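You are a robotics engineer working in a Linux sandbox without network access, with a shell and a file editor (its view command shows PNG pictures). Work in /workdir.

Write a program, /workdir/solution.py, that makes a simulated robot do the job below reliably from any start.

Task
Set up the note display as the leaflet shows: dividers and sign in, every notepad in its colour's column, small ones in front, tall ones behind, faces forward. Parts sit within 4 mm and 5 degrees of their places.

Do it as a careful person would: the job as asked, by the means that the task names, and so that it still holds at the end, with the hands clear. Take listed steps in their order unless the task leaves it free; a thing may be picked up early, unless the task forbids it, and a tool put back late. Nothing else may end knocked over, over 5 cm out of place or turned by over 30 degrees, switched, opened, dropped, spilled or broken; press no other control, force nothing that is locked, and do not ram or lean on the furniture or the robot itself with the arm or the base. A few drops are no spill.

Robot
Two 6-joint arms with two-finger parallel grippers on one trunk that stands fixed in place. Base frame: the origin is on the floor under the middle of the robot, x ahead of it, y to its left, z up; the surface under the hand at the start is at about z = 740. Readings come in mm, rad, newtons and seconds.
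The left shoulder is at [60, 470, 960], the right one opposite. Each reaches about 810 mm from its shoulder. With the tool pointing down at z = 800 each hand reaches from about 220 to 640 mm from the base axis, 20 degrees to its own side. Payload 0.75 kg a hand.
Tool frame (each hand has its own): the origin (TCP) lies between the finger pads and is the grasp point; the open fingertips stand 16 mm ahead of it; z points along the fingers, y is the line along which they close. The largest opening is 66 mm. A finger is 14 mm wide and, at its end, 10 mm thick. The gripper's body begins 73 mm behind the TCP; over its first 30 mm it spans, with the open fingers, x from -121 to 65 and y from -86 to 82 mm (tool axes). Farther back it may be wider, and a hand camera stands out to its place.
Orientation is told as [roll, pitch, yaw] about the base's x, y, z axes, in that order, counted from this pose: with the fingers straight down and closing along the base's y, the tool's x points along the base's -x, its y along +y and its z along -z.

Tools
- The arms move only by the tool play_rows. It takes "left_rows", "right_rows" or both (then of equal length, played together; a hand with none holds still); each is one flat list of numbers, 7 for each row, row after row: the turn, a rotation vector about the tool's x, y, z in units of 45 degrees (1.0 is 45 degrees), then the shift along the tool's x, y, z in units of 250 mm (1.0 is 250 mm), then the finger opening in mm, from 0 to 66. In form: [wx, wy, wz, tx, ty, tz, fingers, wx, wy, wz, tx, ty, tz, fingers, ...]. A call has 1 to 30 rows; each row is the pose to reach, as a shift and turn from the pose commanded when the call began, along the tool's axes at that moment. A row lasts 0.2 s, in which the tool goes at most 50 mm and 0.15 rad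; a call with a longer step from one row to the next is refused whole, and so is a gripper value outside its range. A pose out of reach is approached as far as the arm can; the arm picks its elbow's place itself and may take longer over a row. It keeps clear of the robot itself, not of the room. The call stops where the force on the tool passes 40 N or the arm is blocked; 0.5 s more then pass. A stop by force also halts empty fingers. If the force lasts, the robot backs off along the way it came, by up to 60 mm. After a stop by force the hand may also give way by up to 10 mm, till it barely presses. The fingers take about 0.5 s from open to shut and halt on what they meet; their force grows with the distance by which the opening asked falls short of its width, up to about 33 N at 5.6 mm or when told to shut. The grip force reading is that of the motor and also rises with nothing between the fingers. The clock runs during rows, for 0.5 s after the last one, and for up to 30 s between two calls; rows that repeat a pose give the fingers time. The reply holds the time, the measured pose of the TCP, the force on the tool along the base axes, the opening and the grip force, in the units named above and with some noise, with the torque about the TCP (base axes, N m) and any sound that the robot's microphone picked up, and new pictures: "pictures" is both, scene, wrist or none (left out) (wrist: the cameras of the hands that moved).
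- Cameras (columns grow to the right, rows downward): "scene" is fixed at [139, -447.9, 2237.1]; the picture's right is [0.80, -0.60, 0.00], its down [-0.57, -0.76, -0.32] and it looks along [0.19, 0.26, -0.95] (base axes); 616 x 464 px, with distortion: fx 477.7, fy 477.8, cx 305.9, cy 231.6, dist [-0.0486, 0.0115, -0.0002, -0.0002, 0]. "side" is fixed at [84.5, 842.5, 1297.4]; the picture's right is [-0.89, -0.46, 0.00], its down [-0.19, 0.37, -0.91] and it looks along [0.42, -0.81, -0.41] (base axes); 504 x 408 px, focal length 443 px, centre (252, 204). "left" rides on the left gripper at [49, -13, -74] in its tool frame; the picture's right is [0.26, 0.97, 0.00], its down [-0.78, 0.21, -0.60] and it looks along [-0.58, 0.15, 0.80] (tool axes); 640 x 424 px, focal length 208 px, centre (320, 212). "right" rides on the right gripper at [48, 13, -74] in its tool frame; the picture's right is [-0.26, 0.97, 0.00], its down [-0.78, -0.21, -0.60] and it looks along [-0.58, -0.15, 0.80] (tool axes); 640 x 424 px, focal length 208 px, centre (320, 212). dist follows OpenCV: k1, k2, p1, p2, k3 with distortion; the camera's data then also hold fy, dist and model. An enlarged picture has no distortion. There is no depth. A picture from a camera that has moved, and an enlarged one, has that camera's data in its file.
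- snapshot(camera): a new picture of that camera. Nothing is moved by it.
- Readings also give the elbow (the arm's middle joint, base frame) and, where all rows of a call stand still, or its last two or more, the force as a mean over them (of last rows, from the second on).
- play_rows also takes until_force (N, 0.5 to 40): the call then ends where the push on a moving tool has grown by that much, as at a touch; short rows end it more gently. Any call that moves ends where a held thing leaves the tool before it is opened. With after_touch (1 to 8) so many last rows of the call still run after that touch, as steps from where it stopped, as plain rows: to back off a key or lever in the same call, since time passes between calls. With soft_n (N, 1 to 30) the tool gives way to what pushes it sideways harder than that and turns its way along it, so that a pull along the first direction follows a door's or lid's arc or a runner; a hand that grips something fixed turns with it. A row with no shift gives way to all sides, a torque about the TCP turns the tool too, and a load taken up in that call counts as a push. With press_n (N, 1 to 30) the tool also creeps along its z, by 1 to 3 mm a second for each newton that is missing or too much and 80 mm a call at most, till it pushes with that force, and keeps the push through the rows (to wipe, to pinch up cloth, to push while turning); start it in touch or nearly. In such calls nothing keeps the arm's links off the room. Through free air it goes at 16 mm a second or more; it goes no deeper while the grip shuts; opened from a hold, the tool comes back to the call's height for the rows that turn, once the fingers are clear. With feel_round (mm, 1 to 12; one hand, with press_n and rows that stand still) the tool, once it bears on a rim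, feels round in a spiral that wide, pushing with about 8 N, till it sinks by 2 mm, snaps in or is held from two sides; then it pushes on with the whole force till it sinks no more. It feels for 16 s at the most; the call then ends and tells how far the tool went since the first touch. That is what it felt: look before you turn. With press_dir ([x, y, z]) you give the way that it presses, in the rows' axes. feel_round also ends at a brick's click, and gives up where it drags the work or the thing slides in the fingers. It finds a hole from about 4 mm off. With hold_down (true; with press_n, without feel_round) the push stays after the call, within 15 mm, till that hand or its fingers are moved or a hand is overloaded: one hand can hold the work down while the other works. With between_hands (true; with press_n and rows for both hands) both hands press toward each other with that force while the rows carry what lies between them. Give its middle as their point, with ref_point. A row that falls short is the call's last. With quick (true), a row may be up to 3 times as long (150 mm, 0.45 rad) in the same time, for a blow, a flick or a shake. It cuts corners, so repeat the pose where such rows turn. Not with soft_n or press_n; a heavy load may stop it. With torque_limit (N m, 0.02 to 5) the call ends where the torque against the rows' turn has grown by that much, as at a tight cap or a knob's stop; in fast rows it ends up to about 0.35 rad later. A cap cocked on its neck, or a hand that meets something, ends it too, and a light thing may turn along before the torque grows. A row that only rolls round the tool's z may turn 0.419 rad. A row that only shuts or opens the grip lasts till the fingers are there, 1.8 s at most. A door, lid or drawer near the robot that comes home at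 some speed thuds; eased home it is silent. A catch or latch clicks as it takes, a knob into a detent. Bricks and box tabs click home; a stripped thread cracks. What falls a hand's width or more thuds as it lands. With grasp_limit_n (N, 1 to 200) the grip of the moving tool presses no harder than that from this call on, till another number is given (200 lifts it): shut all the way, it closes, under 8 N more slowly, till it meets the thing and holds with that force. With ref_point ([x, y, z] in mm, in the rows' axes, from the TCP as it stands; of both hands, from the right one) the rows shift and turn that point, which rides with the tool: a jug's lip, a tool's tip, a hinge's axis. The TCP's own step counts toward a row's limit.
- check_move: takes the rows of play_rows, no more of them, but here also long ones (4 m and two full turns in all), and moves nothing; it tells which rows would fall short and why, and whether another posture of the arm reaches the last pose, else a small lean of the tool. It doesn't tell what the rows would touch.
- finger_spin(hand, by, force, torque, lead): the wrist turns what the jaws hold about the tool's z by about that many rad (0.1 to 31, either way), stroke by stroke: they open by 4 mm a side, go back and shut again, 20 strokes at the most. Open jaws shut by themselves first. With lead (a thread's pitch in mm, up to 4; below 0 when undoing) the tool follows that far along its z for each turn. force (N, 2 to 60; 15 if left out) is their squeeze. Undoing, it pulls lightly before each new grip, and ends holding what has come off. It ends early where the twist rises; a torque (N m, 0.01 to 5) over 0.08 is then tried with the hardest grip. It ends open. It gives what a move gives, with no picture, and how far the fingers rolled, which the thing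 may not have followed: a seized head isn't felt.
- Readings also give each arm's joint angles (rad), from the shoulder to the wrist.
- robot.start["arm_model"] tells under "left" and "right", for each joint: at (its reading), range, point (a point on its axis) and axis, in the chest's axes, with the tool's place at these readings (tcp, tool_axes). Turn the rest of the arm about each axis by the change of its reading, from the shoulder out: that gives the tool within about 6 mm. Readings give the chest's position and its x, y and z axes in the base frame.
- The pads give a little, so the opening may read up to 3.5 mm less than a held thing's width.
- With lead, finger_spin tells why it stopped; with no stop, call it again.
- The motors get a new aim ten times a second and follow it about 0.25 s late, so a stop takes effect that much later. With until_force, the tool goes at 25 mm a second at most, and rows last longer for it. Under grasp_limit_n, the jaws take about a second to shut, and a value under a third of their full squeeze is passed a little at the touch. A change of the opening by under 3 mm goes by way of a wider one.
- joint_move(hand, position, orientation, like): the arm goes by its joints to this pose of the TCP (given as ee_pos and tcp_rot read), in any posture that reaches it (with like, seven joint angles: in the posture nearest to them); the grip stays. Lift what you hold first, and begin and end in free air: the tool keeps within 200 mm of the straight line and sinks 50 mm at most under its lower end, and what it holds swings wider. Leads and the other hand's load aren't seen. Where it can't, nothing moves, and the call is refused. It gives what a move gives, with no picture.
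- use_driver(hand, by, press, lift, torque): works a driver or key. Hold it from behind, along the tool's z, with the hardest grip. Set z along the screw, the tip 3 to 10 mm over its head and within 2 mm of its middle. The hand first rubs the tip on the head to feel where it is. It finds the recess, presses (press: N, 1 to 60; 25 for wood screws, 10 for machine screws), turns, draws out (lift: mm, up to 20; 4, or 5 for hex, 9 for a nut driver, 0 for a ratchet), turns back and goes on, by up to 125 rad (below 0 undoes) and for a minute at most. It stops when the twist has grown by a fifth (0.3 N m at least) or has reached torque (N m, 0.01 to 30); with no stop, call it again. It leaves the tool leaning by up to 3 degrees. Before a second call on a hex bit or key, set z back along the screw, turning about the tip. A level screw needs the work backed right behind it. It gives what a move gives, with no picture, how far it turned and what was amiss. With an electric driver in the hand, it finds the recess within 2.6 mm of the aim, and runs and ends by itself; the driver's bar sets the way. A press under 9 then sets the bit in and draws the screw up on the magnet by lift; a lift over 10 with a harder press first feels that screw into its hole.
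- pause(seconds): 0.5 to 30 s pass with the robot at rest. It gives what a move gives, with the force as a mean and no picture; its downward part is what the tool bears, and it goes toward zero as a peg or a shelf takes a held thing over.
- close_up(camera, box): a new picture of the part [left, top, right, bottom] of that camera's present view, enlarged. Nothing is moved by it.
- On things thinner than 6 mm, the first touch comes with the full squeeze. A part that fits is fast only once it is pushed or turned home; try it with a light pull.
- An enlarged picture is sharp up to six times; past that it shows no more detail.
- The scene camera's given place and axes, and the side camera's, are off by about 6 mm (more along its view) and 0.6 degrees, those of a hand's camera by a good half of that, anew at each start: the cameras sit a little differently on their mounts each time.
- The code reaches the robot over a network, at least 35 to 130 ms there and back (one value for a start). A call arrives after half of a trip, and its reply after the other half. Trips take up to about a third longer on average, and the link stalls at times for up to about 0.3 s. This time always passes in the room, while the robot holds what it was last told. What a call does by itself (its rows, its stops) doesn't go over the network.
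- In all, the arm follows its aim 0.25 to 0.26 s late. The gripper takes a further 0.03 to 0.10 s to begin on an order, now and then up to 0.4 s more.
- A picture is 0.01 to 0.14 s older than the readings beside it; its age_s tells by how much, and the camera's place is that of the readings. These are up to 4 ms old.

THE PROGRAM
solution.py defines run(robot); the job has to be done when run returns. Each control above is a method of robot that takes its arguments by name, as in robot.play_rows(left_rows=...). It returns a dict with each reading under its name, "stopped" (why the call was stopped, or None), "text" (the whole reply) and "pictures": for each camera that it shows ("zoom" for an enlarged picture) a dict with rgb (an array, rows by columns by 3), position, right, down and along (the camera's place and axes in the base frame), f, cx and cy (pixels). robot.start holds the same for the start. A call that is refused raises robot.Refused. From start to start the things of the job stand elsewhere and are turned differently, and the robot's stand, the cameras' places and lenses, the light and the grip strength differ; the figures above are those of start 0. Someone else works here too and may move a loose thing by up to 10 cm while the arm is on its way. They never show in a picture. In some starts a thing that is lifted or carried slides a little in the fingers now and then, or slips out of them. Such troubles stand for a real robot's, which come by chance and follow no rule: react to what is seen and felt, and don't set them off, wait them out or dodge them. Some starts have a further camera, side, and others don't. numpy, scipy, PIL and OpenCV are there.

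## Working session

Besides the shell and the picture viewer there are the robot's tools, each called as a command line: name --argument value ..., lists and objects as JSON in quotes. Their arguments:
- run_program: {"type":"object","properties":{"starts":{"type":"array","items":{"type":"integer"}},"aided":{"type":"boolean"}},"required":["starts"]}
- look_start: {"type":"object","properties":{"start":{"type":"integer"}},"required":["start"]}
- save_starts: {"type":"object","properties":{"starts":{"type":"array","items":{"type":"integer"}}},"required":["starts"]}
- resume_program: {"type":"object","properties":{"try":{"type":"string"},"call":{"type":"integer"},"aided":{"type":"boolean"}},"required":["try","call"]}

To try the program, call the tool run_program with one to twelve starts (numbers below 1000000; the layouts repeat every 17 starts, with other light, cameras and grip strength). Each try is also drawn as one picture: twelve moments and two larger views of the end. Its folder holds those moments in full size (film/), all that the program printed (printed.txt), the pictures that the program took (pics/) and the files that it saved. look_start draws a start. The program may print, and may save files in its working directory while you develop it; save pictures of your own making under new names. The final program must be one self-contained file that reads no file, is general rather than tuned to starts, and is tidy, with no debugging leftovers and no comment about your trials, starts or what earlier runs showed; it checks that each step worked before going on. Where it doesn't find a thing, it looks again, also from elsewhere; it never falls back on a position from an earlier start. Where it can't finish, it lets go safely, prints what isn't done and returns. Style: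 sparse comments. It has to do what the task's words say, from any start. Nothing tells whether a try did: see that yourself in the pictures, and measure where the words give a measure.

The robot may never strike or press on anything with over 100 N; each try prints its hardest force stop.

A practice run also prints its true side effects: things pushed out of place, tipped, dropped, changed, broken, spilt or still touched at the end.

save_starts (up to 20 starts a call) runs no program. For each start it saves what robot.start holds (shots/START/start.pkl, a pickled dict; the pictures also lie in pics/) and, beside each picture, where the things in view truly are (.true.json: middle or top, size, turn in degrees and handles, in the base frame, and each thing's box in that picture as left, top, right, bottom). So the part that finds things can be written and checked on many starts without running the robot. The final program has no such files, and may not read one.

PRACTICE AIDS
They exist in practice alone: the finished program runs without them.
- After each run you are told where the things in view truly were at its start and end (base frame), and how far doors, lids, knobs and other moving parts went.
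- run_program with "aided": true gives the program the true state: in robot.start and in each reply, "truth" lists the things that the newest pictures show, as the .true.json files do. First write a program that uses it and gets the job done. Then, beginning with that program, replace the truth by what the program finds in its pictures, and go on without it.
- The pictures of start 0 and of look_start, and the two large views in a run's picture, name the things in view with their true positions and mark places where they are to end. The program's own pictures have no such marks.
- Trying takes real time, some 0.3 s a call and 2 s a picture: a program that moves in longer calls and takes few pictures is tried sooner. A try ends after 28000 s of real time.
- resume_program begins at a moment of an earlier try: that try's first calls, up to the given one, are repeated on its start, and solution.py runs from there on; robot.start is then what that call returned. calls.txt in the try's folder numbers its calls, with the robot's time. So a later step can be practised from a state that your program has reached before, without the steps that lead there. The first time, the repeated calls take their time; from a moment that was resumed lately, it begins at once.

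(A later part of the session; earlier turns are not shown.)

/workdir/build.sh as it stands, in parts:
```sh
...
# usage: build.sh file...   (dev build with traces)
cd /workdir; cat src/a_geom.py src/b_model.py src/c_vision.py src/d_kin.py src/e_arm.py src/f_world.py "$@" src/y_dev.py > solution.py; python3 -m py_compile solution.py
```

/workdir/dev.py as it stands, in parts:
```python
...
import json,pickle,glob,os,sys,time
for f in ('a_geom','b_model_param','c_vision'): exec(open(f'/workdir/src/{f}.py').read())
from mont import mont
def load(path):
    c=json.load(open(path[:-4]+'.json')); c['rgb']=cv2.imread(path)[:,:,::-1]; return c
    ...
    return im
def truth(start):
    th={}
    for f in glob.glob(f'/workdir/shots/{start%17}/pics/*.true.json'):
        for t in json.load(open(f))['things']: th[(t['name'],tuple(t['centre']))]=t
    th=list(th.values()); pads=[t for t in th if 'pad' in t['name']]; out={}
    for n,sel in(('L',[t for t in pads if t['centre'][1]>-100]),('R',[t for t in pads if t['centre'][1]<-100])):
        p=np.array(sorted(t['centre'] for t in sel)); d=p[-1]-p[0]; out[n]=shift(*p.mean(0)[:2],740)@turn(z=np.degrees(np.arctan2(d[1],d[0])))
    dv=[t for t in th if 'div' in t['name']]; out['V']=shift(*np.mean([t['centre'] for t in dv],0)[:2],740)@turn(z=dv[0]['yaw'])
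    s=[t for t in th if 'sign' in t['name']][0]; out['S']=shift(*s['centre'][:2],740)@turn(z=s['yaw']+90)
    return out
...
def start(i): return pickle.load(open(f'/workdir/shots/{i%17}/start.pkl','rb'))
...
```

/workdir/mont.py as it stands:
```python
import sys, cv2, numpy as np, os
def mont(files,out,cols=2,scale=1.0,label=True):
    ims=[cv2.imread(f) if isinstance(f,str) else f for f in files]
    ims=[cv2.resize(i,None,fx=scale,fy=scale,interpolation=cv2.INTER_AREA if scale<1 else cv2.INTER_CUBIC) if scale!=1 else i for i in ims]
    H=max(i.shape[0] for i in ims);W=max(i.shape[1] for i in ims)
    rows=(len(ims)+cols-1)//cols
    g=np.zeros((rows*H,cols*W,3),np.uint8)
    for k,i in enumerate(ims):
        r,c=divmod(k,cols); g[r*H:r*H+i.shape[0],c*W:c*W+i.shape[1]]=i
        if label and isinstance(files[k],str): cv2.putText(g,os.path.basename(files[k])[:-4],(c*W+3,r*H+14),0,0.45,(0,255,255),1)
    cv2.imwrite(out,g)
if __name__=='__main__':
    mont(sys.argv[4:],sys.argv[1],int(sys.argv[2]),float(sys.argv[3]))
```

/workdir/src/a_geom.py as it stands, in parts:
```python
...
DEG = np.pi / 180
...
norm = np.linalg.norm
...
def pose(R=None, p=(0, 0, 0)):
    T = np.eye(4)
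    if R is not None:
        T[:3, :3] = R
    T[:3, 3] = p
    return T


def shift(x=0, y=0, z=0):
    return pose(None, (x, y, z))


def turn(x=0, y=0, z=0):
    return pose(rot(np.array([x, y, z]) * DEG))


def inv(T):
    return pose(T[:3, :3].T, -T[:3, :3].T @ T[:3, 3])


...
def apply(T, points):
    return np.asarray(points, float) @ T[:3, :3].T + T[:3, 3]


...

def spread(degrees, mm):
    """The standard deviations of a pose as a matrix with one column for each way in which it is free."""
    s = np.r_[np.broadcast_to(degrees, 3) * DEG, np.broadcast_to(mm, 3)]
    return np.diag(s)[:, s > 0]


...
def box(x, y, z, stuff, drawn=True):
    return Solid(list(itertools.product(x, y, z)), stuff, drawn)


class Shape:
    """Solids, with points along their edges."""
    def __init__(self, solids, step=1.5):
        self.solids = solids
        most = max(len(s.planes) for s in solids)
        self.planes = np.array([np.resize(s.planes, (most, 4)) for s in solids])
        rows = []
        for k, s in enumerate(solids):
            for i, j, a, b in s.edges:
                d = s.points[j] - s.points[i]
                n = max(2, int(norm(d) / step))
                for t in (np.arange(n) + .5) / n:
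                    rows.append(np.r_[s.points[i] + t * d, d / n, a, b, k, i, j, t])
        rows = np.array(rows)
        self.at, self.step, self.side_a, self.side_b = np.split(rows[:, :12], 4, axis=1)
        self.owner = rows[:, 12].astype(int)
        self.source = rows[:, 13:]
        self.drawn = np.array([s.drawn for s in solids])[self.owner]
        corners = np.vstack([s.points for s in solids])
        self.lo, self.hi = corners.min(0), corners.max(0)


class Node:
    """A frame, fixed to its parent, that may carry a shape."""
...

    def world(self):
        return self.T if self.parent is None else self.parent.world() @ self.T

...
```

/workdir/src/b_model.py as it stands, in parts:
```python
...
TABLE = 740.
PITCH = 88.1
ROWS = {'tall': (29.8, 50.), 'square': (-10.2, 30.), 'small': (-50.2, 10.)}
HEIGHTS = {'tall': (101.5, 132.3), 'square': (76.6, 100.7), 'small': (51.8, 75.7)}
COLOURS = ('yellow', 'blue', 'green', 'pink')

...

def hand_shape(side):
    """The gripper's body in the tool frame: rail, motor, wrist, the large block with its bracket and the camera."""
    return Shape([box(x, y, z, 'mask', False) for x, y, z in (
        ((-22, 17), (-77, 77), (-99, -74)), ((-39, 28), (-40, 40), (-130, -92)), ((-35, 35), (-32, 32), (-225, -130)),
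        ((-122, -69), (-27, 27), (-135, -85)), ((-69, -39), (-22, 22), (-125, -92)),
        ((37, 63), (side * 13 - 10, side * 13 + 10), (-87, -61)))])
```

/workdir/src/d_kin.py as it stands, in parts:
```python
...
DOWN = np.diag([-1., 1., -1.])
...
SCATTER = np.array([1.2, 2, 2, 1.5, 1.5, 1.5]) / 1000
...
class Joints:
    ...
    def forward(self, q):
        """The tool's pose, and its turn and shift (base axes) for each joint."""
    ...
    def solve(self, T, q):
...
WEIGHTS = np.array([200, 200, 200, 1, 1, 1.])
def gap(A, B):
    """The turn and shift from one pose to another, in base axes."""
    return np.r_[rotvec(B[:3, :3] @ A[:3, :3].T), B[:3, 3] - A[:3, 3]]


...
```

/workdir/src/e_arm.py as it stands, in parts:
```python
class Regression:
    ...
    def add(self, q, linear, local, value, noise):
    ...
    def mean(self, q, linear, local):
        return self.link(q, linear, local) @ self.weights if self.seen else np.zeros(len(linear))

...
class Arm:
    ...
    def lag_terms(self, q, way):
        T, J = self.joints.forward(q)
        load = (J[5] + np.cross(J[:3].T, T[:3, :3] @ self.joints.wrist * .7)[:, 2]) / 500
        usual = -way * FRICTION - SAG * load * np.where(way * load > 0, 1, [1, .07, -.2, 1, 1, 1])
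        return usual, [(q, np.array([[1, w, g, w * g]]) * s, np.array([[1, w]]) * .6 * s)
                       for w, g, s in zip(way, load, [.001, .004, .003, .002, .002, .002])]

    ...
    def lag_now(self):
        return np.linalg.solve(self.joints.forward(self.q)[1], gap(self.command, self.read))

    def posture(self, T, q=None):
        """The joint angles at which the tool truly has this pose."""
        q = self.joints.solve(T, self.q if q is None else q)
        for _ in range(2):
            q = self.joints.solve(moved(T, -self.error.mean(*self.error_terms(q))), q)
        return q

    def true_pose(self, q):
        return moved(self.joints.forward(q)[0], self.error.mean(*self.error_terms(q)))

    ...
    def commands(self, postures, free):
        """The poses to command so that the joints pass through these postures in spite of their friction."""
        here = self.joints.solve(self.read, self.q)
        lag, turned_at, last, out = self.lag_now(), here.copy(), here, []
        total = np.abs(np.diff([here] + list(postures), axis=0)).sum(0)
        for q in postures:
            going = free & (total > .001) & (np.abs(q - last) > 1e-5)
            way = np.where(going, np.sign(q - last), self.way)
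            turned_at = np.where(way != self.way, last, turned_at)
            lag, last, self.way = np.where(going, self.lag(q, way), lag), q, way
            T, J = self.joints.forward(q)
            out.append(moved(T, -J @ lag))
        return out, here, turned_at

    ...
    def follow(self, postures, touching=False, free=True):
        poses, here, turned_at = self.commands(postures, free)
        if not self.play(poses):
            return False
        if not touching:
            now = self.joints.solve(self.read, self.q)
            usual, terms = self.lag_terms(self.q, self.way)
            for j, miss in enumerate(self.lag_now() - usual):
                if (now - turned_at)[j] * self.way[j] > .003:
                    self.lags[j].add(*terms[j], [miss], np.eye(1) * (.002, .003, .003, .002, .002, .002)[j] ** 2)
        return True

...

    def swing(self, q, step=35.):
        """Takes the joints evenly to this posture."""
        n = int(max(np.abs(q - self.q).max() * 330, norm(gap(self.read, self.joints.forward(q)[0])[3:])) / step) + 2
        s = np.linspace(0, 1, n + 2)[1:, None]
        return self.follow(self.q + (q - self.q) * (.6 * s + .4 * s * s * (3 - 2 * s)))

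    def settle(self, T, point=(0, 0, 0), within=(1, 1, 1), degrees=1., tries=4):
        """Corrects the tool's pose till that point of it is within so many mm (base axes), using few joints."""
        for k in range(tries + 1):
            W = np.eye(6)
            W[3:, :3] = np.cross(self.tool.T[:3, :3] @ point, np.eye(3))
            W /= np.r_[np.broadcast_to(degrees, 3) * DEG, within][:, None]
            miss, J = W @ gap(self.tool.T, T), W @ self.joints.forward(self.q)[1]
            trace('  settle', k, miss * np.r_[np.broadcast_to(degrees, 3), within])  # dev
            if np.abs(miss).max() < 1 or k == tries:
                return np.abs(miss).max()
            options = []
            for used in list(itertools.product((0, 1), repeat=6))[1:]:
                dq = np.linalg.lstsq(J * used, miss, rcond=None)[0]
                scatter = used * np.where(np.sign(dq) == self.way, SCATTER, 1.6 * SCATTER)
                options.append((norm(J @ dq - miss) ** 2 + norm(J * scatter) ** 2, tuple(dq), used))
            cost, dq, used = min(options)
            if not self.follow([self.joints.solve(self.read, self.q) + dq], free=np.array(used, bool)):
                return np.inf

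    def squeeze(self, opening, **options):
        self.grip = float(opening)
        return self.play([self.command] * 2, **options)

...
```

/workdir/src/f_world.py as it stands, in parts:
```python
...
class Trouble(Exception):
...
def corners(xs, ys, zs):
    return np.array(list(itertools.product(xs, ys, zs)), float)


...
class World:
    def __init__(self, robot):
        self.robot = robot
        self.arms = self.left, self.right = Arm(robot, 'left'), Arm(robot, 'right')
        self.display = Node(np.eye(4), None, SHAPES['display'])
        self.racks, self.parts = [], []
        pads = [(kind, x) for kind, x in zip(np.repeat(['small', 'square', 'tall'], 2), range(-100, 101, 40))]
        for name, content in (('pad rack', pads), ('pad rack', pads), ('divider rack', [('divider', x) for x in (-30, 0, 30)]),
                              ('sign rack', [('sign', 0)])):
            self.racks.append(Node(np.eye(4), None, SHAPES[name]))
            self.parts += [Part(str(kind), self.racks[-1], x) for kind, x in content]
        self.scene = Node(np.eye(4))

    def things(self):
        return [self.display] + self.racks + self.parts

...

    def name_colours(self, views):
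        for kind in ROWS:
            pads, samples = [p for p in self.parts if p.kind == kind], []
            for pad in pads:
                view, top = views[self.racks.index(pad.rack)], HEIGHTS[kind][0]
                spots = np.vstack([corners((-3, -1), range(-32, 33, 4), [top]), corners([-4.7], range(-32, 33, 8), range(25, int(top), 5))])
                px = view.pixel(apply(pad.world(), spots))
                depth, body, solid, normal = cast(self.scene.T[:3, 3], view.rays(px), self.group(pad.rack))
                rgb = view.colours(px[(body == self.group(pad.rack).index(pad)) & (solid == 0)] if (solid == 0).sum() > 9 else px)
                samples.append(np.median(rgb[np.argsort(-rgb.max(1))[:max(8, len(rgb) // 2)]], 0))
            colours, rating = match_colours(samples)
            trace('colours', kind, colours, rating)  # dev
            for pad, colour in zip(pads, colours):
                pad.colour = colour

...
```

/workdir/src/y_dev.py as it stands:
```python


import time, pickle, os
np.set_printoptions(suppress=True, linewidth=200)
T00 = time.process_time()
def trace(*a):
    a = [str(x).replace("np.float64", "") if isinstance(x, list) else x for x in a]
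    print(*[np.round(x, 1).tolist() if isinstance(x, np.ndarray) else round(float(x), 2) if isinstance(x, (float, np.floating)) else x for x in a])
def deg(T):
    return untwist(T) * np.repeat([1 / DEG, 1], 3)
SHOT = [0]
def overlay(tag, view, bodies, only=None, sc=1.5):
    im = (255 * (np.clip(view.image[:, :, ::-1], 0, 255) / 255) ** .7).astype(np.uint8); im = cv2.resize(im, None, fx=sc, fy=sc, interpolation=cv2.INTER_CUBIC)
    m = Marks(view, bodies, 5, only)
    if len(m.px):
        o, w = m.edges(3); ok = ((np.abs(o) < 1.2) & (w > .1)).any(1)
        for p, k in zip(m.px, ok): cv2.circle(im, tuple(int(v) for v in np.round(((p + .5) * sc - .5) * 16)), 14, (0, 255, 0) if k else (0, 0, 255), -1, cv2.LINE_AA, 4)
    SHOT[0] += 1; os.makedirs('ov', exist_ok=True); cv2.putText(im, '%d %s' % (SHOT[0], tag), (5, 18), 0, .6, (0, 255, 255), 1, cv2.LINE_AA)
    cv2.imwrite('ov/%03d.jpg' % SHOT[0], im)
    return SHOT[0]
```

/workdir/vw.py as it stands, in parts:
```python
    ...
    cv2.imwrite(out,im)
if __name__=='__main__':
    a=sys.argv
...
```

View /workdir/v/a.png

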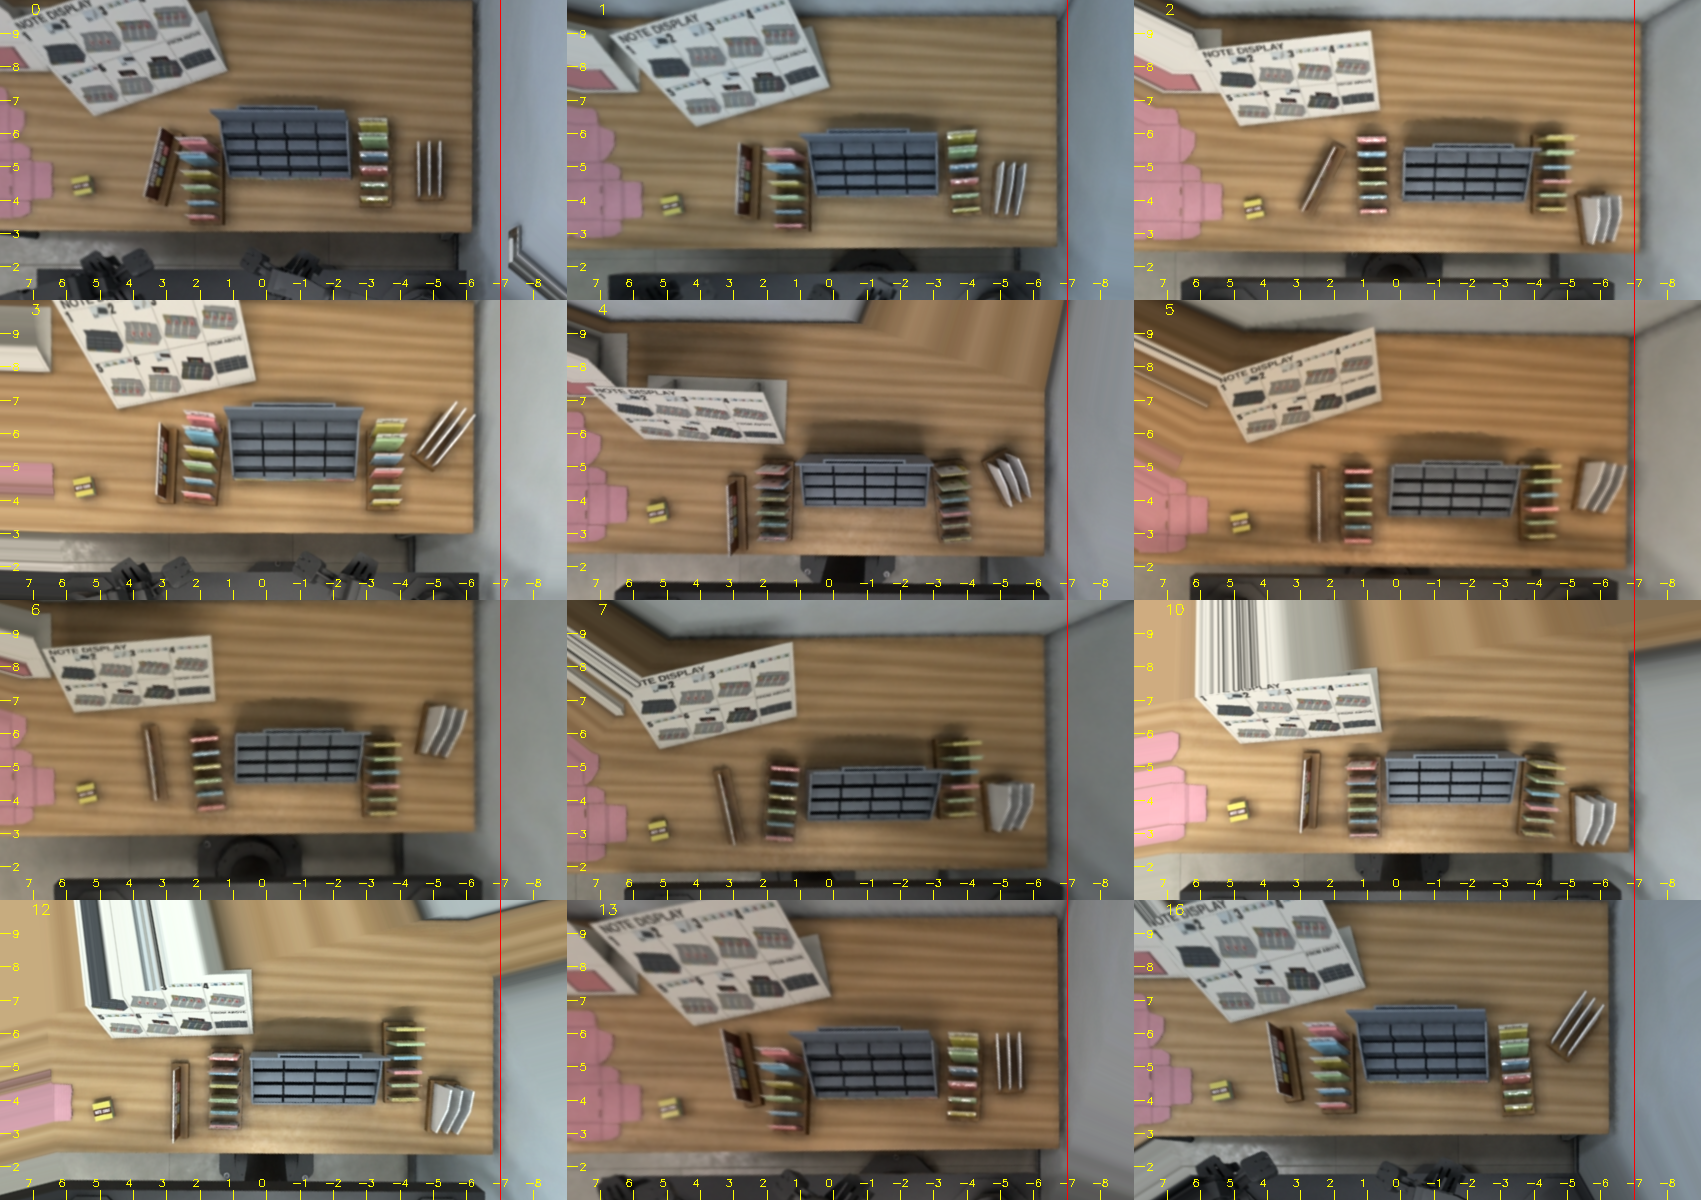

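```bash
cd /workdir
python3 - <<'E'
p='src/a_geom.py'; s=open(p).read()
s=s.replace('''def spread(degrees, mm):
    """The standard deviations of a pose as a matrix with one column for each way in which it is free."""
    s = np.r_[np.broadcast_to(degrees, 3) * DEG, np.broadcast_to(mm, 3)]
    return np.diag(s)[:, s > 0]
''','''def spread(degrees, mm, about=(0, 0, 0)):
    """The standard deviations of a pose as a matrix with one column for each way in which it is free."""
    s = np.r_[np.broadcast_to(degrees, 3) * DEG, np.broadcast_to(mm, 3)]
    L = np.eye(6)
    L[3:, :3] = np.cross(np.eye(3), about)
    return (L * s)[:, s > 0]


def raised(T, height):
    return shift(z=height) @ T
''')
s=s.replace('''        self.lo, self.hi = corners.min(0), corners.max(0)
''','''        self.lo, self.hi = corners.min(0), corners.max(0)
        self.probes = np.vstack([corners, self.at[::4]])
''')
s+='''

def clearance(these, those, far=25.):
    """The least distance between two sets of bodies, up to far."""
    least = far
    for a, b in itertools.product(these, those):
        M = inv(b.world()) @ a.world()
        for one, other, T in ((a.shape, b.shape, M), (b.shape, a.shape, inv(M))):
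            middle, half = apply(T, (one.lo + one.hi) / 2), np.abs(T[:3, :3]) @ (one.hi - one.lo) / 2 + far
            if (middle - half > other.hi).any() or (middle + half < other.lo).any():
                break
            p = apply(T, one.probes)
            p = p[((p > other.lo - far) & (p < other.hi + far)).all(1)]
            if len(p):
                least = min(least, (np.tensordot(p, other.planes[..., :3], (1, 2)) + other.planes[..., 3]).max(2).min())
    return least
'''
open(p,'w').write(s)
p='src/b_model.py'; s=open(p).read()
s=s.replace('''

def hand_shape''','''
# The table top, the wall and the leaflet, in the display's frame.
ROOM = [Shape([box(x, y, z, 'mask')], 40.) for x, y, z in (
    ((-225, 450), (-540, 900), (-30, 0)), ((-600, 450), (-600, -545), (0, 700)), ((135, 300), (170, 740), (0, 350)))]


def hand_shape''')
open(p,'w').write(s)
p='src/e_arm.py'; s=open(p).read()
s=s.replace('''    def true_pose(self, q):''','''    def best_posture(self, T):
        """The posture for this pose with the elbow up and the wrist bent down, or None if it is out of reach."""
        out = apply(T, self.joints.wrist) - self.joints.shoulder
        seeds = [np.array([self.side * np.arctan2(out[1], out[0]), .2, 1.3, 0, 1.1, roll]) for roll in (-2.4, -.8, .8, 2.4)]
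        q = self.posture(T, min(seeds, key=lambda q: norm(gap(self.joints.forward(q)[0], T)[:3])))
        q[5] = (q[5] + np.pi) % (2 * np.pi) - np.pi
        inside = (q > self.joints.range[:, 0] + .12).all() and (q < self.joints.range[:, 1] - .12).all()
        return q if inside and q[4] > .2 and norm(gap(self.true_pose(q), T) * WEIGHTS) < 1 else None

    def ghost(self, T, opening):
        tool = Node(T, None, self.tool.shape)
        return [tool] + [Node(shift(y=k * opening / 2), tool, f.shape) for k, f in zip((-1, 1), self.fingers)]

    def true_pose(self, q):''')
s=s.replace('''                if (now - turned_at)[j] * self.way[j] > .003:
                    self.lags[j].add(*terms[j], [miss], np.eye(1) * (.002, .003, .003, .002, .002, .002)[j] ** 2)
''','''                went, asked = ((q - turned_at)[j] * self.way[j] for q in (now, postures[-1]))
                if went > .002 or (asked > .002 and going[j]):
                    stuck = 0 if went > .002 else .002 * self.way[j]
                    self.lags[j].add(*terms[j], [miss - stuck], np.eye(1) * (1.2 * SCATTER[j]) ** 2)
''')
s=s.replace("poses, here, turned_at = self.commands(postures, free)","poses, going, turned_at = self.commands(postures, free)").replace("return out, here, turned_at","return out, going, turned_at")
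s=s.replace('''        if not touching:
            now = self.joints.solve(self.read, self.q)
''','''        MOVES.append((self.hand, touching, self.q, turned_at, postures[-1], self.joints.solve(self.read, self.q), going, self.way, self.lag_now(), self.lag_terms(self.q, self.way)[0], len(postures)))  # dev
        if not touching:
            now = self.joints.solve(self.read, self.q)
''')
s=s.replace('''    def swing(self, q, step=35.):
        """Takes the joints evenly to this posture."""
        n = int(max(np.abs(q - self.q).max() * 330, norm(gap(self.read, self.joints.forward(q)[0])[3:])) / step) + 2
        s = np.linspace(0, 1, n + 2)[1:, None]
        return self.follow(self.q + (q - self.q) * (.6 * s + .4 * s * s * (3 - 2 * s)))
''','''    def swing(self, *stops, step=30.):
        """The postures that take the joints evenly through these."""
        stops = np.array((self.q,) + stops)
        places = [self.joints.forward(q)[0] for q in stops]
        lengths = [max(norm(d[:3]) * 300, norm(d[3:]), 1) for d in map(gap, places, places[1:])]
        along = np.cumsum([0] + list(np.maximum(lengths, np.abs(np.diff(stops, axis=0)).max(1) * 300)))
        s = np.linspace(0, 1, int(along[-1] / step) + 4)[1:]
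        s = along[-1] * (.5 * s + .5 * s * s * (3 - 2 * s))
        return np.array([np.interp(s, along, angles) for angles in stops.T]).T
''')
a=s.index("    def settle("); b=s.index("    def squeeze(")
s=s[:a]+'''    def measure(self, T, point, within, degrees):
        """The way to this pose and the joints' effect on it, at a point of the tool and in units of the tolerance."""
        W = np.eye(6)
        W[3:, :3] = np.cross(self.tool.T[:3, :3] @ point, np.eye(3))
        W /= np.r_[np.broadcast_to(degrees, 3) * DEG, within][:, None]
        return W @ gap(self.tool.T, T), W @ self.joints.forward(self.q)[1]

    def nudge(self, T, point=(0, 0, 0), within=(1, 1, 1), degrees=1., touching=False):
        """A short move by those joints that help more than their friction harms."""
        miss, J = self.measure(T, point, within, degrees)
        options = []
        for used in list(itertools.product((0, 1), repeat=6))[1:]:
            dq = np.linalg.lstsq(J * used, miss, rcond=None)[0]
            scatter = used * np.where(np.sign(dq) == self.way, SCATTER, 1.6 * SCATTER)
            options.append((norm(J @ dq - miss) ** 2 + norm(J * scatter) ** 2, tuple(dq), used))
        cost, dq, used = min(options)
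        s = np.linspace(0, 1, int(norm(gap(self.tool.T, T)[3:]) / 5) + 2)[1:, None]
        return self.follow(self.joints.solve(self.read, self.q) + s * dq, touching, np.array(used, bool))

    def settle(self, T, point=(0, 0, 0), within=(1, 1, 1), degrees=1., tries=4, touching=False):
        """Corrects the pose till that point of the tool is within so many mm (base axes); gives the miss in these units."""
        for k in range(tries + 1):
            miss = np.abs(self.measure(T, point, within, degrees)[0]).max()
            if miss < 1 or k == tries:
                trace('  settled', k, self.measure(T, point, (1, 1, 1), 1)[0])  # dev
                return miss
            if not self.nudge(T, point, within, degrees, touching):
                return np.inf

'''+s[b:]
open(p,'w').write(s)
p='src/y_dev.py'; s=open(p).read(); s+="MOVES = []\n"; open(p,'w').write(s)
E
cat > src/g_plan.py <<'E'


# ---------------------------------------------------------------- choosing the grasps

class Grasp:
    """The fingertips' place on a part, and the tool's tilt in the part's plane (above 0 it points along +y)."""

    def __init__(self, arm, part, tip, tilt, side, thick, flip=False, cost=0.):
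        self.arm, self.thick, self.tilt, self.flip = arm, thick, tilt, flip
        self.T = shift(*tip) @ turn(x=tilt * side) @ turn(z=side * (-90 if flip else 90)) @ pose(DOWN) @ shift(z=-16)
        self.opening = thick + (14 if thick < 2 else 11)
        self.cost = cost + .5 * (tilt / 60) ** 2 + .5 * flip + .4 * (self.T[1, 3] / (.7 * part.shape.hi[1])) ** 2

    def __str__(self):  # dev
        return f'{self.arm.hand} tilt {self.tilt} flip {self.flip} thick {self.thick} at {self.T[:3, 3].round()}'  # dev


def grasps(arm, part):
    side, found = arm.side, []
    if part.kind == 'divider':
        for tilt, (y, z) in itertools.product((15, 25, 35, 45, 55), ((8, 77), (-12, 63))):
            found.append(Grasp(arm, part, (0, y, z), tilt, 1, 4.8, cost=.3 * (y < 0)))
    elif part.kind == 'sign':
        for tilt, y in itertools.product(range(10, 61, 10), (0, 25, 50)):
            found.append(Grasp(arm, part, (0, -side * y, 60), tilt, side, 4.))
    else:
        block, top = HEIGHTS[part.kind]
        x = part.shape.solids[1].points[:, 0].mean()
        for tilt, y, flip in itertools.product(range(0, 61, 10), (-10, 0, 10, 20), (False, True)):
            if tilt <= 20 or not flip:
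                z = max(block + 6 + 4 * np.sin(tilt * DEG), top - 8 - 18 * np.cos(tilt * DEG))
                found.append(Grasp(arm, part, (x, -side * y, z), tilt, side, .5, flip))
        for tilt, y in itertools.product(range(20, 61, 10), (8, 16, 22)):
            found.append(Grasp(arm, part, (0, -side * y, block - 17), tilt, side, 9.3, cost=.1))
    return found


def tight(room, wanted=9.):
    return np.inf if room < 0 else 6 * (max(0, wanted - room) / wanted) ** 2


class Planner:
    def __init__(self, world):
        self.world = world

    def obstacles(self, part):
        return [node for node in self.world.things() if node is not part] + self.world.room

    def cost(self, grasp, part, W, lift):
        """How awkward it is to hold the part so at this pose and straight above it."""
        arm, T = grasp.arm, W @ grasp.T
        stretch = max(arm.joints.stretch(raised(T, h)) for h in (0, lift))
        if stretch > 597:
            return np.inf
        hand = arm.ghost(T, grasp.opening)
        room = min(clearance(hand, self.obstacles(part), 10), clearance(hand[:1], [Node(W, None, part.shape)], 10) + 6)
        return tight(room) + (max(0, stretch - 555) / 20) ** 2

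    def reaches(self, grasp, W, lift):
        return all(grasp.arm.best_posture(raised(W @ grasp.T, h)) is not None for h in (0, lift))

    def endings(self, grasp, part):
        """The least cost of letting go at the part's place, and the pose for it in the place's frame."""
        options = []
        for height, lean, cost in ((1.5, 0, 0), (4, 0, .4), (7, 0, 1.2), (4, -2, 1.5), (7, -2, 2.3)):
            if not options or min(options)[0] > cost:
                E = shift(z=height) @ turn(y=lean * (part.kind in ROWS))
                options.append((cost + self.cost(grasp, part, part.goal.world() @ E, MOUTHS[part.kind][0] + 10), height, lean, E))
        best = min(options, key=lambda o: o[:3])
        return best[0], best[3]

    def meeting(self, part, give, take):
        """The cost of passing the part on between these grasps, and its pose for that."""
        a, b = give.arm.ghost(give.T, give.opening + 6), take.arm.ghost(take.T, take.opening + 6)
        cost = tight(clearance(a, b, 24) - 6, 18.)
        if not np.isfinite(cost):
            return cost, None
        D, options = self.world.display.T, []
        for x, y, z in itertools.product((-135, -100), (-60, -20, 20), (150, 190)):
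            W = pose(D[:3, :3], (D[0, 3] + x, y, TABLE + z + 75 - part.shape.hi[2] * .7))
            stretch = max(g.arm.joints.stretch(W @ g.T) for g in (give, take))
            options.append(((max(0, stretch - 520) / 30) ** 2 + (z > 150) * .3 + (x < -100) * .1, len(options), W))
        for extra, i, W in sorted(options)[:6]:
            bodies = [Node(W, None, part.shape)] + [n for g in (give, take) for n in g.arm.ghost(W @ g.T, g.opening)]
            if clearance(bodies, self.obstacles(part)) > 20 and all(self.reaches(g, W @ g.T @ shift(z=-55) @ inv(g.T), 0)
                                                                    and self.reaches(g, W, 0) for g in (give, take)):
                return cost + extra, W
        return np.inf, None

    def plan(self, part):
        """The grasp to pick with, the one to put with, the pose of letting go, and that of passing on if they differ."""
        W, goal, picks, puts = part.world(), part.goal.world(), [], []
        for grasp in [g for arm in self.world.arms for g in grasps(arm, part)]:
            picks.append((grasp.cost + self.cost(grasp, part, W, 50), grasp))
            cost, E = self.endings(grasp, part)
            puts.append((grasp.cost + cost, grasp, E))
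        direct = [(a + b - g.cost, g, g, E) for (a, g), (b, same, E) in zip(picks, puts)]
        passed = [(a + b + 3, g, h, E) for a, g in picks for b, h, E in puts if g.arm is not h.arm and np.isfinite(a + b)]
        best, known = (np.inf,), {}
        for cost, give, take, E in sorted(direct + passed, key=lambda o: o[0]):
            if cost >= best[0]:
                break
            if give is not take and clearance(give.arm.ghost(give.T, give.opening), take.arm.ghost(take.T, take.opening), 8) < 8:
                continue
            for key, arguments in (((give, 0), (give, W, 50)), ((take, 1), (take, goal @ E, MOUTHS[part.kind][0] + 10))):
                if key not in known:
                    known[key] = self.reaches(*arguments)
            if known[give, 0] and known[take, 1]:
                extra, spot = (0, None) if give is take else self.meeting(part, give, take)
                if cost + extra < best[0]:
                    best = cost + extra, give, take, E, spot
        if len(best) == 1:
            raise Trouble(f'no grasp found for the {part}')
        trace('PLAN', part, best[0], '|', best[1], '|', best[2] if best[4] is not None else '', '|', deg(best[3])[[1, 5]], best[4][:3, 3] if best[4] is not None else '')  # dev
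        return best[1:]

    def route(self, arm, T):
        """Postures that take the hand, with what it holds, through free air to this pose."""
        goal = arm.best_posture(T)
        if goal is None:
            goal = arm.posture(T)
        other = self.world.left if arm is self.world.right else self.world.right
        obstacles = self.obstacles(arm.held) + other.bodies

        def room(q):
            hand = arm.ghost(arm.true_pose(q), arm.grip if arm.held is None else arm.opening)
            return clearance(hand + ([Node(arm.held.T, hand[0], arm.held.shape)] if arm.held else []), obstacles)

        def lifted(q, height):
            T = raised(arm.true_pose(q), height)
            out = apply(T, arm.joints.wrist) - arm.joints.shoulder
            return arm.posture(shift(*(-out[:2] * max(0, norm(out) - 585) / norm(out[:2]) * 1.1)) @ T, q)

        ends, best = (room(arm.q), room(goal)), (-np.inf, None)
        for up, down in ((0, 0), (0, 40), (40, 40), (80, 40), (40, 80), (90, 90), (140, 90), (90, 140), (160, 160)):
            path = arm.swing(*[lifted(q, h) for q, h in ((arm.q, up), (goal, down)) if h], goal)
            dense = np.array([np.interp(np.arange(0, len(path) - 1, .5), np.arange(len(path)), a) for a in path.T]).T
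            spare = np.inf
            for q in dense:
                away = [np.abs(q - end).max() * 60 for end in (arm.q, goal)]
                spare = min(spare, room(q) - min(22, *np.add(ends, away) - 2))
                if spare < min(best[0], 0):
                    break
            if spare > best[0]:
                best = spare, path
            if spare >= 0:
                break
        trace('  route', arm.hand, up, down, best[0], len(best[1]), np.array(ends))  # dev
        return best[1]
E
python3 - <<'E'
p='/workdir/src/b_model.py'; s=open(p).read()
s=s.replace("COLOURS = (","""# The heights above its place at which a part's lower edge meets the first and the last rim on its way down.
MOUTHS = {'tall': (70, 19), 'square': (70, 19), 'small': (60, 19.3), 'divider': (83.4, 21.5), 'sign': (22, 22)}
COLOURS = (""")
open(p,'w').write(s)
p='/workdir/src/f_world.py'; s=open(p).read()
s=s.replace("        self.scene = Node(np.eye(4))\n","        self.room = [Node(np.eye(4), self.display, shape) for shape in ROOM]\n        self.scene = Node(np.eye(4))\n")
s=s.replace("    def name_colours(",'''    def assign(self, columns):
        """Gives each part its place and lists them in the leaflet's order."""
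        order = []
        dividers = sorted((p for p in self.parts if p.kind == 'divider'), key=lambda p: -p.world()[1, 3])
        for part, y in zip(dividers, (PITCH, 0, -PITCH)):
            part.goal = Node(shift(-.6, y, 10.2) @ turn(z=-90), self.display)
            order.append(part)
        for kind, (x, z) in ROWS.items():
            for k, colour in enumerate(columns):
                part = next(p for p in self.parts if (p.kind, p.colour) == (kind, colour))
                part.goal = Node(shift(x, (1.5 - k) * PITCH - .3 * np.sign(1.5 - k) * (k in (0, 3)), z), self.display)
                order.append(part)
        self.parts[-1].goal = Node(shift(77.1, 0, 150), self.display)
        return order + self.parts[-1:]

    def name_colours(''')
open(p,'w').write(s)
E
cat > sim.py <<'E'
"""offline: a World built from truth, for planner tests"""
import sys; sys.path.insert(0,'/workdir')
import json,glob
for f in ('a_geom','b_model','c_vision','d_kin','e_arm','f_world','g_plan','y_dev'): exec(open(f'/workdir/src/{f}.py').read())
src=open('/workdir/dev.py').read(); exec(src[src.index('def truth'):src.index('def world')])
def make(st):
    class R: start=pickle.load(open(f'/workdir/shots/{st%17}/start.pkl','rb'))
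    w=World(R); tr=truth(st); D=pickle.load(open('/workdir/D.pkl','rb'))[st%17]
    w.display.T=shift(round((D[0,3]-25)/50)*50+25,round((D[1,3]+90)/50)*50-90,740)
    for r,n in zip(w.racks,'LRVS'): r.T=tr[n]
    for p,c in zip(w.parts,'pink blue green yellow blue pink yellow green pink blue green yellow'.split()): p.colour=c
    return w
if __name__=='__main__':
  for st in map(int,sys.argv[1:]):
    w=make(st); P=Planner(w); print('start',st,w.display.T[:2,3])
    for part in w.assign(COLOURS):
        t=time.time()
        try: P.plan(part)
        except Trouble as e: print('TROUBLE',e)
        part.parent,part.T=part.goal,np.eye(4)
        if time.time()-t>3: print('   slow',round(time.time()-t,1))
E
time python3 sim.py 3 2 | sed 's/notepad//; s/flip False //g; s/PLAN //'
```

```text
start 3 [525. -90.]
divider 2.17 | right tilt 45 thick 4.8 at [ 0. -3. 88.] |  | [0.0, 1.5] 
divider 0.71 | right tilt 35 thick 4.8 at [ 0. -1. 90.] |  | [0.0, 1.5] 
divider 0.03 | right tilt 15 thick 4.8 at [ 0.  4. 92.] |  | [0.0, 1.5] 
yellow tall  4.84 | right tilt 40 thick 0.5 at [  5. -20. 123.] | left tilt 60 thick 0.5 at [  5.  34. 123.] | [0.0, 1.5] [425.0, -60.0, 872.4]
blue tall  6.15 | left tilt 40 thick 0.5 at [  5.  20. 123.] | right tilt 60 thick 0.5 at [  5. -34. 123.] | [0.0, 7.0] [425.0, 20.0, 872.4]
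green tall  0.66 | right tilt 50 thick 0.5 at [  5.  -2. 123.] |  | [0.0, 1.5] 
TROUBLE no grasp found for the pink tall 
yellow square  1.95 | left tilt 40 thick 0.5 at [ 2. 30. 97.] |  | [0.0, 1.5] 
blue square  4.21 | right tilt 30 thick 0.5 at [  2. -28.  98.] |  | [-2.0, 4.0] 
green square  7.38 | left tilt 50 thick 0.5 at [ 2. 32. 96.] | right tilt 20 flip True thick 0.5 at [  2. -25.  99.] | [-2.0, 4.0] [390.0, -60.0, 894.5]
   slow 4.6
pink square  1.33 | right tilt 0 thick 0.5 at [ 2.  0. 99.] |  | [0.0, 1.5] 
yellow small  5.0 | right tilt 40 thick 0.5 at [  2. -20.  73.] | left tilt 60 thick 0.5 at [ 2. 34. 69.] | [0.0, 1.5] [425.0, -60.0, 912.0]
   slow 3.8
blue small  8.26 | left tilt 30 thick 0.5 at [ 2. 28. 74.] |  | [-2.0, 4.0] 
   slow 4.5
green small  2.05 | right tilt 0 thick 0.5 at [ 2.  0. 74.] |  | [-2.0, 4.0] 
pink small  1.4 | right tilt 60 thick 0.5 at [  2. -34.  69.] |  | [0.0, 1.5] 
sign 5.13 | left tilt 30 thick 4.0 at [ 0. 33. 74.] | right tilt 60 thick 4.0 at [  0. -64.  68.] | [0.0, 1.5] [425.0, 20.0, 906.1]
start 2 [ 475. -190.]
divider 0.71 | right tilt 35 thick 4.8 at [ 0. -1. 90.] |  | [0.0, 1.5] 
divider 0.71 | right tilt 35 thick 4.8 at [ 0. -1. 90.] |  | [0.0, 1.5] 
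divider 0.03 | right tilt 15 thick 4.8 at [ 0.  4. 92.] |  | [0.0, 1.5] 
yellow tall  0.49 | right tilt 40 thick 0.5 at [  5. -20. 123.] |  | [0.0, 1.5] 
blue tall  9.58 | left tilt 50 thick 9.3 at [ 0. 34. 95.] | right tilt 50 thick 0.5 at [  5. -12. 123.] | [0.0, 1.5] [375.0, -60.0, 872.4]
green tall  0.02 | right tilt 10 thick 0.5 at [  5.  -3. 124.] |  | [0.0, 1.5] 
TROUBLE no grasp found for the pink tall 
yellow square  1.7 | left tilt 50 thick 0.5 at [ 2. 32. 96.] |  | [0.0, 4.0] 
blue square  1.55 | right tilt 0 thick 0.5 at [ 2.  0. 99.] |  | [0.0, 1.5] 
green square  6.6 | left tilt 60 thick 0.5 at [ 2. 34. 94.] | right tilt 10 flip True thick 0.5 at [  2. -23.  99.] | [-2.0, 4.0] [375.0, -60.0, 894.5]
   slow 6.9
pink square  1.33 | right tilt 0 thick 0.5 at [ 2.  0. 99.] |  | [0.0, 1.5] 
yellow small  2.09 | right tilt 10 thick 0.5 at [ 2. -3. 74.] |  | [-2.0, 4.0] 
   slow 3.6
blue small  5.9 | right tilt 20 thick 0.5 at [  2. -25.  74.] |  | [-2.0, 7.0] 
   slow 4.3
green small  2.05 | right tilt 0 thick 0.5 at [ 2.  0. 74.] |  | [-2.0, 4.0] 
pink small  2.29 | right tilt 30 thick 0.5 at [  2. -18.  74.] |  | [-2.0, 4.0] 
sign 3.95 | left tilt 20 thick 4.0 at [ 0. 55. 75.] | right tilt 60 thick 4.0 at [  0. -39.  68.] | [0.0, 1.5] [375.0, 20.0, 906.1]
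real	1m0.031s
user	0m59.921s
sys	0m0.198s
```

```bash
cd /workdir; ls shots/*/pics/000_side.png | wc -l; python3 mont.py v/a.png 4 0.8 shots/{0,3,4,14,2,6}/pics/000_side.png shots/{3,14}/pics/000_left.png 2>&1 | tail -1
```

```text
17
```

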